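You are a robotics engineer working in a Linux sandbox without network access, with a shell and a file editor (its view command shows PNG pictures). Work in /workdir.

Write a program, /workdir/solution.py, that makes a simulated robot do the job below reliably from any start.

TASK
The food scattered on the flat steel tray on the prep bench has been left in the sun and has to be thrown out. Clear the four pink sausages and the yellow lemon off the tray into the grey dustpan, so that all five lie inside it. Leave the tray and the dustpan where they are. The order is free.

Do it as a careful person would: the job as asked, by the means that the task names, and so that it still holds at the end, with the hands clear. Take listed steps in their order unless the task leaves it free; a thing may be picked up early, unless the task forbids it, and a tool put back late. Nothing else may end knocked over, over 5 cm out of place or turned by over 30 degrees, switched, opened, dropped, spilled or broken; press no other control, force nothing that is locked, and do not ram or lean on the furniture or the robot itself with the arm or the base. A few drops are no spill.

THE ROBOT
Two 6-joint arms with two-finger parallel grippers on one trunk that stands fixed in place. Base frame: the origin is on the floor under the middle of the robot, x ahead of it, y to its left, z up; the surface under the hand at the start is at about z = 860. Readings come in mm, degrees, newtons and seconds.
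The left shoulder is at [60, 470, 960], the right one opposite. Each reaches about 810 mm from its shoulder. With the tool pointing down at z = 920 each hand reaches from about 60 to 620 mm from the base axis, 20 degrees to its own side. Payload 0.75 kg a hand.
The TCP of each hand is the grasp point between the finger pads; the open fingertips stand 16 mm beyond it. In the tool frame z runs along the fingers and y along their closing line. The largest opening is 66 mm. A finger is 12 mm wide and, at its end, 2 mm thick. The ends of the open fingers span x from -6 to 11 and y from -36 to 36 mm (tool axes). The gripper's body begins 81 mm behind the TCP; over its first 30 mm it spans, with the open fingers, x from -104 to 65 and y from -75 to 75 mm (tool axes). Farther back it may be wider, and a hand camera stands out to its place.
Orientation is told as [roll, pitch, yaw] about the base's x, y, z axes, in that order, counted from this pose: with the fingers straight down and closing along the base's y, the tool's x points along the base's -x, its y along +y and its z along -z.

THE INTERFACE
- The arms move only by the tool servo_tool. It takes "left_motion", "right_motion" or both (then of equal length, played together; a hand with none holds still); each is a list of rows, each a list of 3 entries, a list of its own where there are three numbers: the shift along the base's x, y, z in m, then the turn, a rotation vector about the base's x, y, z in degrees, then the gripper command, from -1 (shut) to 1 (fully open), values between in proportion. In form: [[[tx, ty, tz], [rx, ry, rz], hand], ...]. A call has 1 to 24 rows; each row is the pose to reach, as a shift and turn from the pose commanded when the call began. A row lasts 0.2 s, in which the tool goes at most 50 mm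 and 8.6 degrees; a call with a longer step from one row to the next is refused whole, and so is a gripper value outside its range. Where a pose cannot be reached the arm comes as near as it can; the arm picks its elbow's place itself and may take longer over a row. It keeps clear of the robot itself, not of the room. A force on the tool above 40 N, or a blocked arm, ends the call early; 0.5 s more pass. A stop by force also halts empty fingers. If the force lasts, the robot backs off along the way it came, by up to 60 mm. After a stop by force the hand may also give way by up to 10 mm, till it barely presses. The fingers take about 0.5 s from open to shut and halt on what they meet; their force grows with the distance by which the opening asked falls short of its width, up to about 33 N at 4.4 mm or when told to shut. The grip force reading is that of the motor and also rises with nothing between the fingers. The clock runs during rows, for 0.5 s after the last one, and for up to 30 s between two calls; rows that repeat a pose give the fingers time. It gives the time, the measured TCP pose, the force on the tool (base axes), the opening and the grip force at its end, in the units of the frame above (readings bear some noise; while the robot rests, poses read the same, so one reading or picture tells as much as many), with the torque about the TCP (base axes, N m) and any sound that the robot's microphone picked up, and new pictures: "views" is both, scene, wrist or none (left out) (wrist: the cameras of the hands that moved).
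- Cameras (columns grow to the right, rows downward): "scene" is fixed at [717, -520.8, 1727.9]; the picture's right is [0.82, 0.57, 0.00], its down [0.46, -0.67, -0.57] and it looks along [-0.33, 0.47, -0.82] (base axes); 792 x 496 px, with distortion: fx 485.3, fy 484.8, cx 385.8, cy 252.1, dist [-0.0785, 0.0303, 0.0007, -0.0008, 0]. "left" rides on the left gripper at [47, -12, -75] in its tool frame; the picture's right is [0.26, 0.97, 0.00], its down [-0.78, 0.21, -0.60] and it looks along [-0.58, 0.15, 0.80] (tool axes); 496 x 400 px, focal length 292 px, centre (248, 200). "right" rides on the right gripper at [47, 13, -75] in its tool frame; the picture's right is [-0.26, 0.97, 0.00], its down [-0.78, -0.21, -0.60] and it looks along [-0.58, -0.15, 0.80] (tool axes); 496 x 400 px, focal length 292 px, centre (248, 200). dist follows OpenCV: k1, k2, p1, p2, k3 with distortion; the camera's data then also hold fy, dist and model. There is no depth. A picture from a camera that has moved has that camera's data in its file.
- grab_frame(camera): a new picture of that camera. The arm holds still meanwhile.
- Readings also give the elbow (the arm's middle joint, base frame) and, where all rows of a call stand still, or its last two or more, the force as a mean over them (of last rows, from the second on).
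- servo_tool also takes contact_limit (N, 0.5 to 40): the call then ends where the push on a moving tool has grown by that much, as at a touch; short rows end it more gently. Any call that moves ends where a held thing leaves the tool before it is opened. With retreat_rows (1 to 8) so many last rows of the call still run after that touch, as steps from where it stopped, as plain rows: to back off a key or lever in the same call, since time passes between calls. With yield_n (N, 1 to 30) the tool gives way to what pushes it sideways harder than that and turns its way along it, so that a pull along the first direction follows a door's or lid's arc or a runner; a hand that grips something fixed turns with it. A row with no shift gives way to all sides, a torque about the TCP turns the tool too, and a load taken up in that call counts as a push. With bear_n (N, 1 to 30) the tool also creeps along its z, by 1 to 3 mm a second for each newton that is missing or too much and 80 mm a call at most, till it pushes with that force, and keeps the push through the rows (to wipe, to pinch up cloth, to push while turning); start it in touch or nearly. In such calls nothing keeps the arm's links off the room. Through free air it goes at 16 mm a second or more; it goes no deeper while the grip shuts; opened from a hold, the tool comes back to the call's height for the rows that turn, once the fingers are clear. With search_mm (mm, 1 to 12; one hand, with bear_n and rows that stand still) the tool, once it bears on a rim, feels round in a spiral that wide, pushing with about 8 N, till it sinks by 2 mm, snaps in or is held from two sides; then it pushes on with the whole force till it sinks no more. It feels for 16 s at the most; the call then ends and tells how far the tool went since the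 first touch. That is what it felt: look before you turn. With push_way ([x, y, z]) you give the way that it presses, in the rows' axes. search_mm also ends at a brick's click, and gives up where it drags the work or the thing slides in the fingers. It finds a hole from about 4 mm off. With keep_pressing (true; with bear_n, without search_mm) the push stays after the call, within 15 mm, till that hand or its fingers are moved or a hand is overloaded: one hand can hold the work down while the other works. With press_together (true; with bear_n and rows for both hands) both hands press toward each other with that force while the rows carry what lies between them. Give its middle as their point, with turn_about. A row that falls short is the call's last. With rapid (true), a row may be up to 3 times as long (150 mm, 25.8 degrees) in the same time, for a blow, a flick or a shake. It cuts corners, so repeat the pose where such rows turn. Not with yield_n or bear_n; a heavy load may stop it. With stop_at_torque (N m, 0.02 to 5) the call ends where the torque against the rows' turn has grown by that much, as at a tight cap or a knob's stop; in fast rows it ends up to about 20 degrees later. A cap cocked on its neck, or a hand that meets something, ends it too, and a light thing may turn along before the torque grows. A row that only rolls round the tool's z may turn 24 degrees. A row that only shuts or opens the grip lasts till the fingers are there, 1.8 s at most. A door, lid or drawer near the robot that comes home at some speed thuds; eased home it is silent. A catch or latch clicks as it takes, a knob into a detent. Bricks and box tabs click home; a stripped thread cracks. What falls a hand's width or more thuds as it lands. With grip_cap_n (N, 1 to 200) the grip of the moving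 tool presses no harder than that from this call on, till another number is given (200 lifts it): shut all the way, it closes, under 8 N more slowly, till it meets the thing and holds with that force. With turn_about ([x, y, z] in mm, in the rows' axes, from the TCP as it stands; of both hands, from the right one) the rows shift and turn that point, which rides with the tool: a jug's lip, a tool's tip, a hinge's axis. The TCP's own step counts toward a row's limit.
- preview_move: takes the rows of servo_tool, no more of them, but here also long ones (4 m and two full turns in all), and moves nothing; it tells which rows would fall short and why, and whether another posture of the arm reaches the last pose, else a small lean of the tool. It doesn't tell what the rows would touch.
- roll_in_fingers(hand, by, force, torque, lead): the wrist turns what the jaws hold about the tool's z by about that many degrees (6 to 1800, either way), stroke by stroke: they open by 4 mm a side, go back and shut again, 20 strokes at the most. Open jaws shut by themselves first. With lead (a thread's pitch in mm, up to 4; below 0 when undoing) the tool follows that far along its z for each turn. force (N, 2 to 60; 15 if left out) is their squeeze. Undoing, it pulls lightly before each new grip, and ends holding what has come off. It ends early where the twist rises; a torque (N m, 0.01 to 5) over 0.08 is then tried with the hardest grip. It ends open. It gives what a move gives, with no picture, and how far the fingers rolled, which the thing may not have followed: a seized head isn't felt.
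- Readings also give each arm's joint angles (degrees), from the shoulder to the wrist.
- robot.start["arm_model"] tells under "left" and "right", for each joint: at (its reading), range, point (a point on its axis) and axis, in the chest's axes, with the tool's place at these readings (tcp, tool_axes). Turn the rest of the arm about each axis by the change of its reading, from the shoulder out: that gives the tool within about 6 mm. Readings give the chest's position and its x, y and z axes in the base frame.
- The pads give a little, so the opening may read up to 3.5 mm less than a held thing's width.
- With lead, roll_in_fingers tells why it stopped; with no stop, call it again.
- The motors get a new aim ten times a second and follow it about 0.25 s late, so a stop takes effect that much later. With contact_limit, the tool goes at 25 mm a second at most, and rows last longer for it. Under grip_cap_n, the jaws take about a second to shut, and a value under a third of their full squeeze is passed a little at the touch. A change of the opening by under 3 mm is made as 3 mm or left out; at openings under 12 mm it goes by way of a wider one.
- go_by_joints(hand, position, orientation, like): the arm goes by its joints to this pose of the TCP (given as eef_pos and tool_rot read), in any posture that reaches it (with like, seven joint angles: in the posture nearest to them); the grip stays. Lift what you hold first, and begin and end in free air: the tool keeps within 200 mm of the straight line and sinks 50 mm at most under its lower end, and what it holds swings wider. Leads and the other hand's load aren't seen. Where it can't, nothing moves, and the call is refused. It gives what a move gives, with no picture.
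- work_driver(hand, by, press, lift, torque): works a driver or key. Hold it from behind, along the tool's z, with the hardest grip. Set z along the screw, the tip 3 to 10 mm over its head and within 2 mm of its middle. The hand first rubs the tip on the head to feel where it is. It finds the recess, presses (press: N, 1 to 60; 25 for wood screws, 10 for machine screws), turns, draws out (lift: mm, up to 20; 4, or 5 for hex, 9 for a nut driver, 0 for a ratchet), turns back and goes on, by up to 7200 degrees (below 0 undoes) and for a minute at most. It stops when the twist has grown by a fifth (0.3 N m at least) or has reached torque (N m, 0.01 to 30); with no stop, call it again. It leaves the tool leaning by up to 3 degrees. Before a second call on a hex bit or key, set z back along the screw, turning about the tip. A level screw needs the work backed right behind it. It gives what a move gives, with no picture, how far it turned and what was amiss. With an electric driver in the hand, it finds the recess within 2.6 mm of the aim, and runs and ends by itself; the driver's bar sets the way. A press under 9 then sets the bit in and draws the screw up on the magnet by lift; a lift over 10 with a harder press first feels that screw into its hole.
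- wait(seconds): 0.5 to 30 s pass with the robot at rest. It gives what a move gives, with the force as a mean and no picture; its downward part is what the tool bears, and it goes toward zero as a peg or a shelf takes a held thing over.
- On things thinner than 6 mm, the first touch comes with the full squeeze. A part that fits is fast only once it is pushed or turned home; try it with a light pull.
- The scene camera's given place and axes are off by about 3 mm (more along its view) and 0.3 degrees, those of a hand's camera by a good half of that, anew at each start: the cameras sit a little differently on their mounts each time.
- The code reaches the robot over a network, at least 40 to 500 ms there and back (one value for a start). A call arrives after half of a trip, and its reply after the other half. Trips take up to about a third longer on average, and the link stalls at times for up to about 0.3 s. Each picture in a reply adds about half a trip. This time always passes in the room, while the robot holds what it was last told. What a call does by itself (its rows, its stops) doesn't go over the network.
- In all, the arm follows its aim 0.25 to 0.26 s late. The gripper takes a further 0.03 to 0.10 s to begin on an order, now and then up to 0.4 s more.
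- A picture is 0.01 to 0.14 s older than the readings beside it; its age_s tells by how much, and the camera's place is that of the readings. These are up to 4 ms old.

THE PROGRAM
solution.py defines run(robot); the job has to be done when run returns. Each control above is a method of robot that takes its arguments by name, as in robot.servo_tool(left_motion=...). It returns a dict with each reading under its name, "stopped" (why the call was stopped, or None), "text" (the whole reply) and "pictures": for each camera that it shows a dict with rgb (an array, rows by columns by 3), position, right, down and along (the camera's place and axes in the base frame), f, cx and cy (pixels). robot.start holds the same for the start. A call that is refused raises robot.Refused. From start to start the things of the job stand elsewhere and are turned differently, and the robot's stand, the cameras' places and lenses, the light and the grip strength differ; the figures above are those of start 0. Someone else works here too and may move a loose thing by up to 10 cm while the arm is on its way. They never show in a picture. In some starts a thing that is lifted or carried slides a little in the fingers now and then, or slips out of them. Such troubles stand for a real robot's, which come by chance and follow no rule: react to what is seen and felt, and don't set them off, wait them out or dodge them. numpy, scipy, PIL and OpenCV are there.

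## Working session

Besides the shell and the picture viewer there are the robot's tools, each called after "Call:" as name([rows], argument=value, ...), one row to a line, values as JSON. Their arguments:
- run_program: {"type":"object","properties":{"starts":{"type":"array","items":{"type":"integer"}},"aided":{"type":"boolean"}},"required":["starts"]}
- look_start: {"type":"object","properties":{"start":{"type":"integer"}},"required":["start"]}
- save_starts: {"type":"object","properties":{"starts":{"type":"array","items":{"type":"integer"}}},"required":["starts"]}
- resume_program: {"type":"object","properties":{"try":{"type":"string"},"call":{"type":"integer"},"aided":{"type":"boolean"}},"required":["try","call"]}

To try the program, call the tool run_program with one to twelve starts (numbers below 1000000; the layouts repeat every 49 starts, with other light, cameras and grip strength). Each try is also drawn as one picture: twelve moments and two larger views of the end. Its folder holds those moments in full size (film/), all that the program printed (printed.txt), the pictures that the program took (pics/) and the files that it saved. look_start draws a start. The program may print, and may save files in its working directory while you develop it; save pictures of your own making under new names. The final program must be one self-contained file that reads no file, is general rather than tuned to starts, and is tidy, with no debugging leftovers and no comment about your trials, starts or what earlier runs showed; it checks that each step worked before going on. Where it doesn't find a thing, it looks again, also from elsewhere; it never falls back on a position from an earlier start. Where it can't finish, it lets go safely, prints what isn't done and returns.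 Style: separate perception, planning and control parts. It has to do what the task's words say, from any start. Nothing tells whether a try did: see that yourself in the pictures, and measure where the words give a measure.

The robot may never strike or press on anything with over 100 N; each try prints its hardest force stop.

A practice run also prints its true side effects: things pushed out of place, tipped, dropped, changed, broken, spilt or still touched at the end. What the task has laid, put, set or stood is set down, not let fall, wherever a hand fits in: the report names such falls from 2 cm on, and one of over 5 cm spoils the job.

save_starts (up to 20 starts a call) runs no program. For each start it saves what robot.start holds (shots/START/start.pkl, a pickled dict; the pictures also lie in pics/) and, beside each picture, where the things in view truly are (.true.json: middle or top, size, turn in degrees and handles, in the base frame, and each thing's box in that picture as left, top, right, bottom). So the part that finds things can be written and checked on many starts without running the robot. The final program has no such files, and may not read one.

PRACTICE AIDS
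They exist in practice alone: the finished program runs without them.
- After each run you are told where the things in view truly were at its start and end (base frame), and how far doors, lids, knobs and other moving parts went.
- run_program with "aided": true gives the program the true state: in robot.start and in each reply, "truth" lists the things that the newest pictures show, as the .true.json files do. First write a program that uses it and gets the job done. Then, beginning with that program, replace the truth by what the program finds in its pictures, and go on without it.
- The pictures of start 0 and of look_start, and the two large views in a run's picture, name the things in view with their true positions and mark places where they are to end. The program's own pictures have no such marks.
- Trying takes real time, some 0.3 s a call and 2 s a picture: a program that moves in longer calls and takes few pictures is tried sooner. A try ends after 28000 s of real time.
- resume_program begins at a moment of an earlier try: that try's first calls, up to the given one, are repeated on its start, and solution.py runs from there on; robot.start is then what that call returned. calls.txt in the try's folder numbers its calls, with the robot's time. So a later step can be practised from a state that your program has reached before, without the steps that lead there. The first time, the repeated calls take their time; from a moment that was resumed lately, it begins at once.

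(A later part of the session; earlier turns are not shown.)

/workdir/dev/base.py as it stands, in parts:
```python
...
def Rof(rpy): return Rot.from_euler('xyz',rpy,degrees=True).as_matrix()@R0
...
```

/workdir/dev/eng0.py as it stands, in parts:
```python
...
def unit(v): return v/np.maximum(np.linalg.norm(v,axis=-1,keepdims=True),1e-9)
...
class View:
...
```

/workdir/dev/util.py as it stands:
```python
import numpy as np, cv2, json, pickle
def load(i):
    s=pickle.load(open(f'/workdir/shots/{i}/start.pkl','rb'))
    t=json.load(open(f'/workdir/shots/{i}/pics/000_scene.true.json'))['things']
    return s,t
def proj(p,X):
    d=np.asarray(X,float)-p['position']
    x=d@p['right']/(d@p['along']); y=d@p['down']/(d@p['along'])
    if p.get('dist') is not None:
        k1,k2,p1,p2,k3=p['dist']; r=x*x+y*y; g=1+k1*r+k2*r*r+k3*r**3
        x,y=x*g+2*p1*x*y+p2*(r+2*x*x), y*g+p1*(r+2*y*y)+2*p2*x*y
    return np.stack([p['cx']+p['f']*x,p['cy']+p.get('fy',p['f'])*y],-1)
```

View /workdir/start0/pics/000_scene.png

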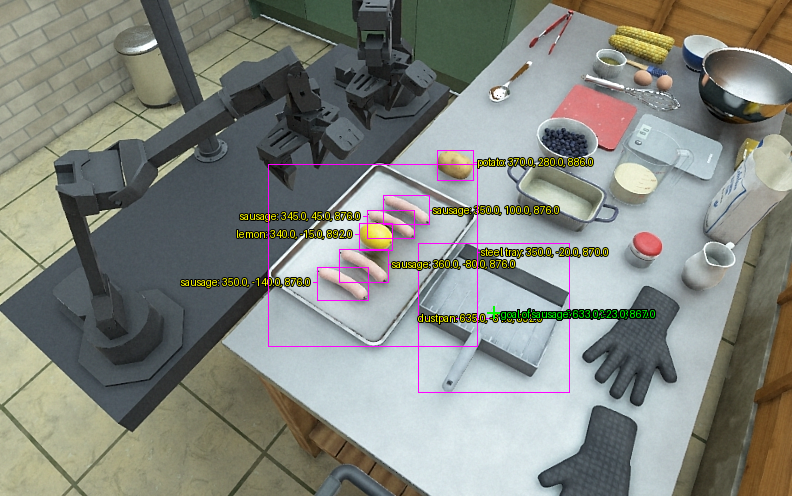

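```bash
cd /workdir/dev; cat fing.py | head -50; cat an3.py | head -20; python -c "
from util import *
import numpy as np
for i in (0,5,13,22):
    s,t=load(i);print(s['chest position'],s['right_eef_pos'],s['left_eef_pos'])
for h in ('left','right'):
    print([j['range'] for j in s['arm_model'][h]['joints']] if 'joints' in s['arm_model'][h] else s['arm_model'][h])
import pickle,cv2
log=pickle.load(open('/workdir/runs/005_start0/log.pkl','rb'))
ims=[r['pictures'][r['hand']]['rgb'] for r in log[1:] if r.get('pictures')]
l2=pickle.load(open('/workdir/runs/006_start0/log.pkl','rb'))
im2=[r['pictures'][r['hand']]['rgb'] for r in l2[1:] if r.get('pictures') and r['hand'] in r['pictures']]
cv2.imwrite('m0.png',np.vstack([np.hstack([ims[0],ims[5],ims[12]]),np.hstack([ims[14],im2[3],im2[6]])])[...,::-1])
"

```

```text
from eng0 import *; from util import load; from base import Rof
import pickle
from scipy.optimize import least_squares
np.set_printoptions(precision=2,suppress=True,linewidth=200)
log=pickle.load(open('/workdir/runs/006_start0/log.pkl','rb'))
def toolview(r,h):
    v=View(r['pictures'][h],False);R=Rof(r[h+'_tool_rot']);v.eye=(v.eye-r[h+'_eef_pos'])@R;v.axes=v.axes@R;return v
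V=[]
for r in log[1:]:
    h=r['hand']
    if h in (r.get('pictures') or {}) and r[h+'_gripper_width']>20: V.append((0,h,toolview(r,h),r[h+'_gripper_width']))
for i in range(30):
    s,_=load(i)
    for h in('left','right'): V.append((i,h,toolview(s,h),66.))
v=V[0][2]
for uv in((343,108),(344,135),(150,157),(161,180)):
    d=np.r_[(np.array(uv)-v.c)/v.f,1]@v.axes;print(v.eye+d*(16-v.eye[2])/d[2])
def lines(p,w,n=14):
    A=[p[0],p[1],p[2]];C=[p[3],p[4],-15];B=[p[5],p[6],p[7]];D=[p[8],p[9],-25];E=[p[0],p[6],p[7]]
    P=[];T=[];N=[]
    for sg in(-1,1):
        f=lambda X:np.array([X[0],sg*(w/2+X[1]),X[2]])
        for a,b,out,m in((A,C,[1,0,0],n),(B,D,[-1,-sg,0],n),(E,B,[0,-sg,1],4)):
            a,b=f(a),f(b);P.append(np.linspace(a,b,m+2)[1:-1]);T.append(np.tile(unit(b-a),(m,1)));N.append(np.tile(out,(m,1)))
    return np.vstack(P),np.vstack(T),np.vstack(N)
def meas(v,p,w,m,reach):
    P,T,N=lines(p,w);eye=v.eye+m;n=unit(np.cross(T,eye-P));n*=np.sign((n*N).sum(-1))[:,None]
    uv,n2=normals(v,P,n,eye,v.axes);off,st=v.edges(uv,n2,np.zeros(len(uv),int),reach)
    return uv+off[:,None]*n2,n2,np.clip((st-0.15)/0.5,0,1)
keys=sorted({(i,h) for i,h,_,_ in V});M=np.zeros((len(keys),3))
p=np.array([7,1,16,19,9,-3,0,16,-18,0.])
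for reach in(20,12,8,5,4,3):
    ms=[meas(v,p,w,M[keys.index((i,h))],reach) for i,h,v,w in V]
    def res(z):
        p=z[:10];M=z[10:].reshape(-1,3);out=[M.ravel()/1.5]
        for (i,h,v,w),(t,n,wt) in zip(V,ms):
            uv=v.project(lines(p,w)[0],v.eye+M[keys.index((i,h))],v.axes);out.append(((uv-t)*n).sum(-1)*wt)
        return np.concatenate(out)
    from scipy.sparse import lil_matrix
    n0=M.size;S=lil_matrix((n0+len(V)*64,10+n0));S[n0:,:10]=1
    for j in range(n0): S[j,10+j]=1
    for j,(i,h,v,w) in enumerate(V): k=keys.index((i,h));S[n0+j*64:n0+j*64+64,10+3*k:13+3*k]=1
    r=least_squares(res,np.r_[p,M.ravel()],jac_sparsity=S,loss='cauchy',f_scale=reach/4,max_nfev=15);p=r.x[:10];M=r.x[10:].reshape(-1,3)
    print(p,np.median(abs(r.fun)),M.std(0),M.mean(0))
for h in('left','right'):
    e=np.array([[v.eye for i2,h2,v,w in V if (i2,h2)==k][0] for k in keys if k[1]==h]);m=np.array([M[j] for j,k in enumerate(keys) if k[1]==h])
    print(h,'given',e.mean(0),e.std(0),'fit',(e+m).mean(0),(e+m).std(0),m.std(0))
out=[]
for j in(0,3,9):
    i,h,v,w=V[j];im=v.rgb[...,::-1].copy();im=np.clip((im/255.)**0.5*300,0,255).astype(np.uint8)
from eng0 import *; import pickle,sys
np.set_printoptions(precision=1,suppress=True,linewidth=200)
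def things_of(T,S,L,Pn,flip=0):
    th=[]
    for t in T:
        c=np.array(t['centre']);R=rotz(np.radians(t.get('yaw',0)))
        if t['name']=='sausage': th.append((S,c,R))
        if t['name']=='lemon': th.append((L,c+[0,0,0.4],R))
        if t['name']=='dustpan': th.append((Pn,np.array([c[0],c[1],860]),R))
    return th
def draw(v,things,eye,axes):
    im=v.rgb[...,::-1].copy();P,uv,n,off,w,k,I=measure(v,things,eye,axes,3)
    for u,ww,o in zip(uv,w,off): cv2.circle(im,tuple(int(round(a*8)) for a in u),10,(0,200,0) if ww>0.3 and abs(o)<2 else (0,0,255),-1,cv2.LINE_AA,3)
    return im
if __name__=='__main__':
    log=pickle.load(open('/workdir/runs/005_start7/log.pkl','rb'))
    th=things_of(log[0]['truth'],sausage(bend=float(sys.argv[1])),lemon(),Pan());out=[]
    for r in log[1:]:
        if not r.get('pictures'): continue
        h=r['hand'];v=View(r['pictures'][h],True);tcp=np.array(r[h+'_eef_pos'])
[-0.0, -0.1, 959.9] [266.3, -114.5, 1133.7] [270.1, 106.6, 1109.4]
[0.2, -0.1, 960.0] [268.2, -109.6, 1110.3] [266.1, 115.9, 1109.3]
[0.1, -0.0, 960.1] [277.1, -85.6, 1110.1] [305.9, 179.0, 1110.7]
[-0.0, -0.2, 960.1] [267.4, -112.2, 1109.5] [305.2, 179.7, 1109.5]
{'at': [49.75, 5.43, 0.0, 73.74, 0.12, 101.57, 49.63], 'range': [[-175.0, 175.0], [-104.0, 70.0], [0.0, 0.0], [2.0, 178.0], [-175.0, 175.0], [-105.0, 126.0], [-175.0, 175.0]], 'point': [[60.0, 470.0, -48.0], [60.0, 470.0, 0.0], [60.0, 470.0, 0.0], [116.7, 403.1, 293.0], [243.6, 253.2, 330.6], [307.1, 178.2, 349.4], [306.0, 179.1, 244.6]], 'axis': [[0.0, 0.0, -1.0], [0.7632, 0.6462, 0.0], [0.0, 0.0, 0.0], [0.7632, 0.6462, 0.0], [-0.6347, 0.7496, -0.1879], [0.7634, 0.6459, -0.002], [0.0098, -0.0085, 0.9999]], 'slides': [False, False, False, False, False, False, False], 'tcp': [305.2, 179.9, 149.6], 'tool_axes':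 [[-1.0, 0.0016, 0.0091], [0.0017, 1.0, 0.0085], [-0.009, 0.0085, -0.9999]]}
{'at': [59.88, 12.72, 0.0, 63.83, 0.03, 104.14, 59.8], 'range': [[-175.0, 175.0], [-104.0, 70.0], [0.0, 0.0], [2.0, 178.0], [-175.0, 175.0], [-105.0, 126.0], [-175.0, 175.0]], 'point': [[60.0, -470.0, -48.1], [60.0, -470.0, 0.0], [60.0, -470.0, 0.0], [122.3, -362.6, 279.5], [219.9, -194.4, 326.1], [268.7, -110.3, 349.3], [268.0, -111.3, 244.6]], 'axis': [[0.0, 0.0, 1.0], [-0.865, 0.5018, 0.0], [0.0, 0.0, 0.0], [-0.865, 0.5018, 0.0], [0.4881, 0.8412, 0.2327], [-0.865, 0.5017, 0.0005], [-0.0065, -0.0101, -0.9999]], 'slides': [False, False, False, False, False, False, False], 'tcp': [267.5, -112.3, 149.6], 'tool_axes': [[-1.0, -0.0008, 0.0057], [-0.0008, 0.9999, -0.0101], [-0.0057, -0.0101, -0.9999]]}
```

View /workdir/dev/m0.png

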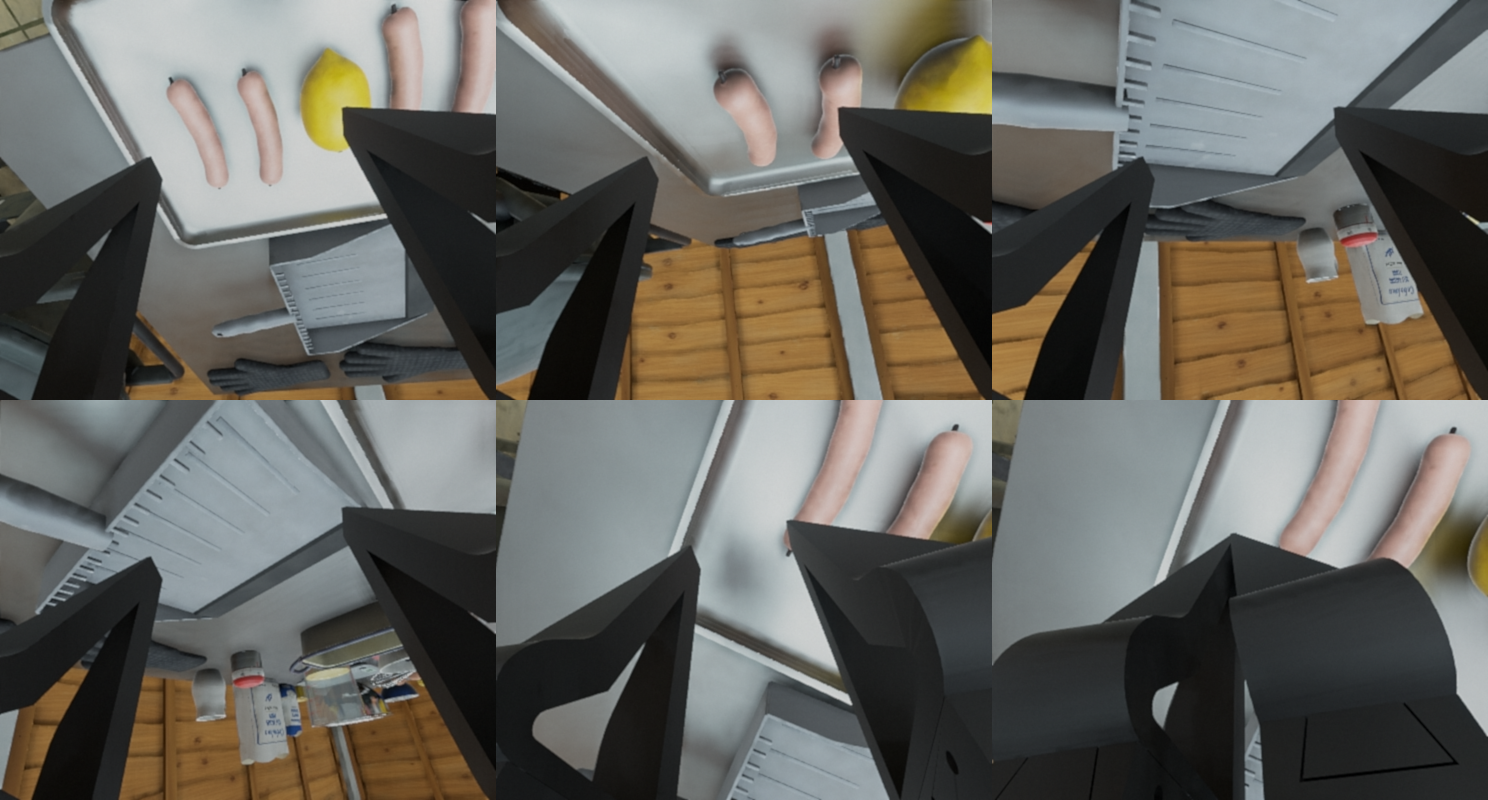

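```bash
cd /workdir/dev; python -c "
from eng0 import *; from base import Rof; import pickle
np.set_printoptions(precision=1,suppress=True)
l2=pickle.load(open('/workdir/runs/006_start0/log.pkl','rb'))
rs=[r for r in l2[1:] if r.get('pictures') and r['hand'] in r['pictures']]
def ray(r,uv):
    h=r['hand'];v=View(r['pictures'][h],False);R=Rof(r[h+'_tool_rot']);e=(v.eye-r[h+'_eef_pos'])@R;a=v.axes@R
    return e-[0,r[h+'_gripper_width']/2,0],unit(np.r_[(np.array(uv)-v.c)/v.f,1]@a)
def tri(a,b):
    t=np.linalg.lstsq(np.c_[a[1],-b[1]],b[0]-a[0],rcond=None)[0];return a[0]+t[0]*a[1],b[0]+t[1]*b[1]
print([r[r['hand']+'_gripper_width'] for r in rs])
print(tri(ray(rs[3],(376,170)),ray(rs[6],(240,198))))
ims=[np.clip((r['pictures'][r['hand']]['rgb']/255.)**0.55*300,0,255).astype(np.uint8) for r in rs]
cv2.imwrite('m0.png',np.vstack([np.hstack([ims[0],ims[1],ims[2]]),np.hstack([ims[3],ims[4],ims[5]])])[...,::-1])
"

```

```text
[66.0, 53.0, 43.0, 33.0, 23.0, 13.0, 0.0, 33.0, 66.0, 66.0, 53.0, 43.0, 33.0, 23.0, 13.0, 0.0, 33.0, 66.0]
(array([ 26.7,   5.7, -46.3]), array([ 26.9,   5.7, -46.3]))
```

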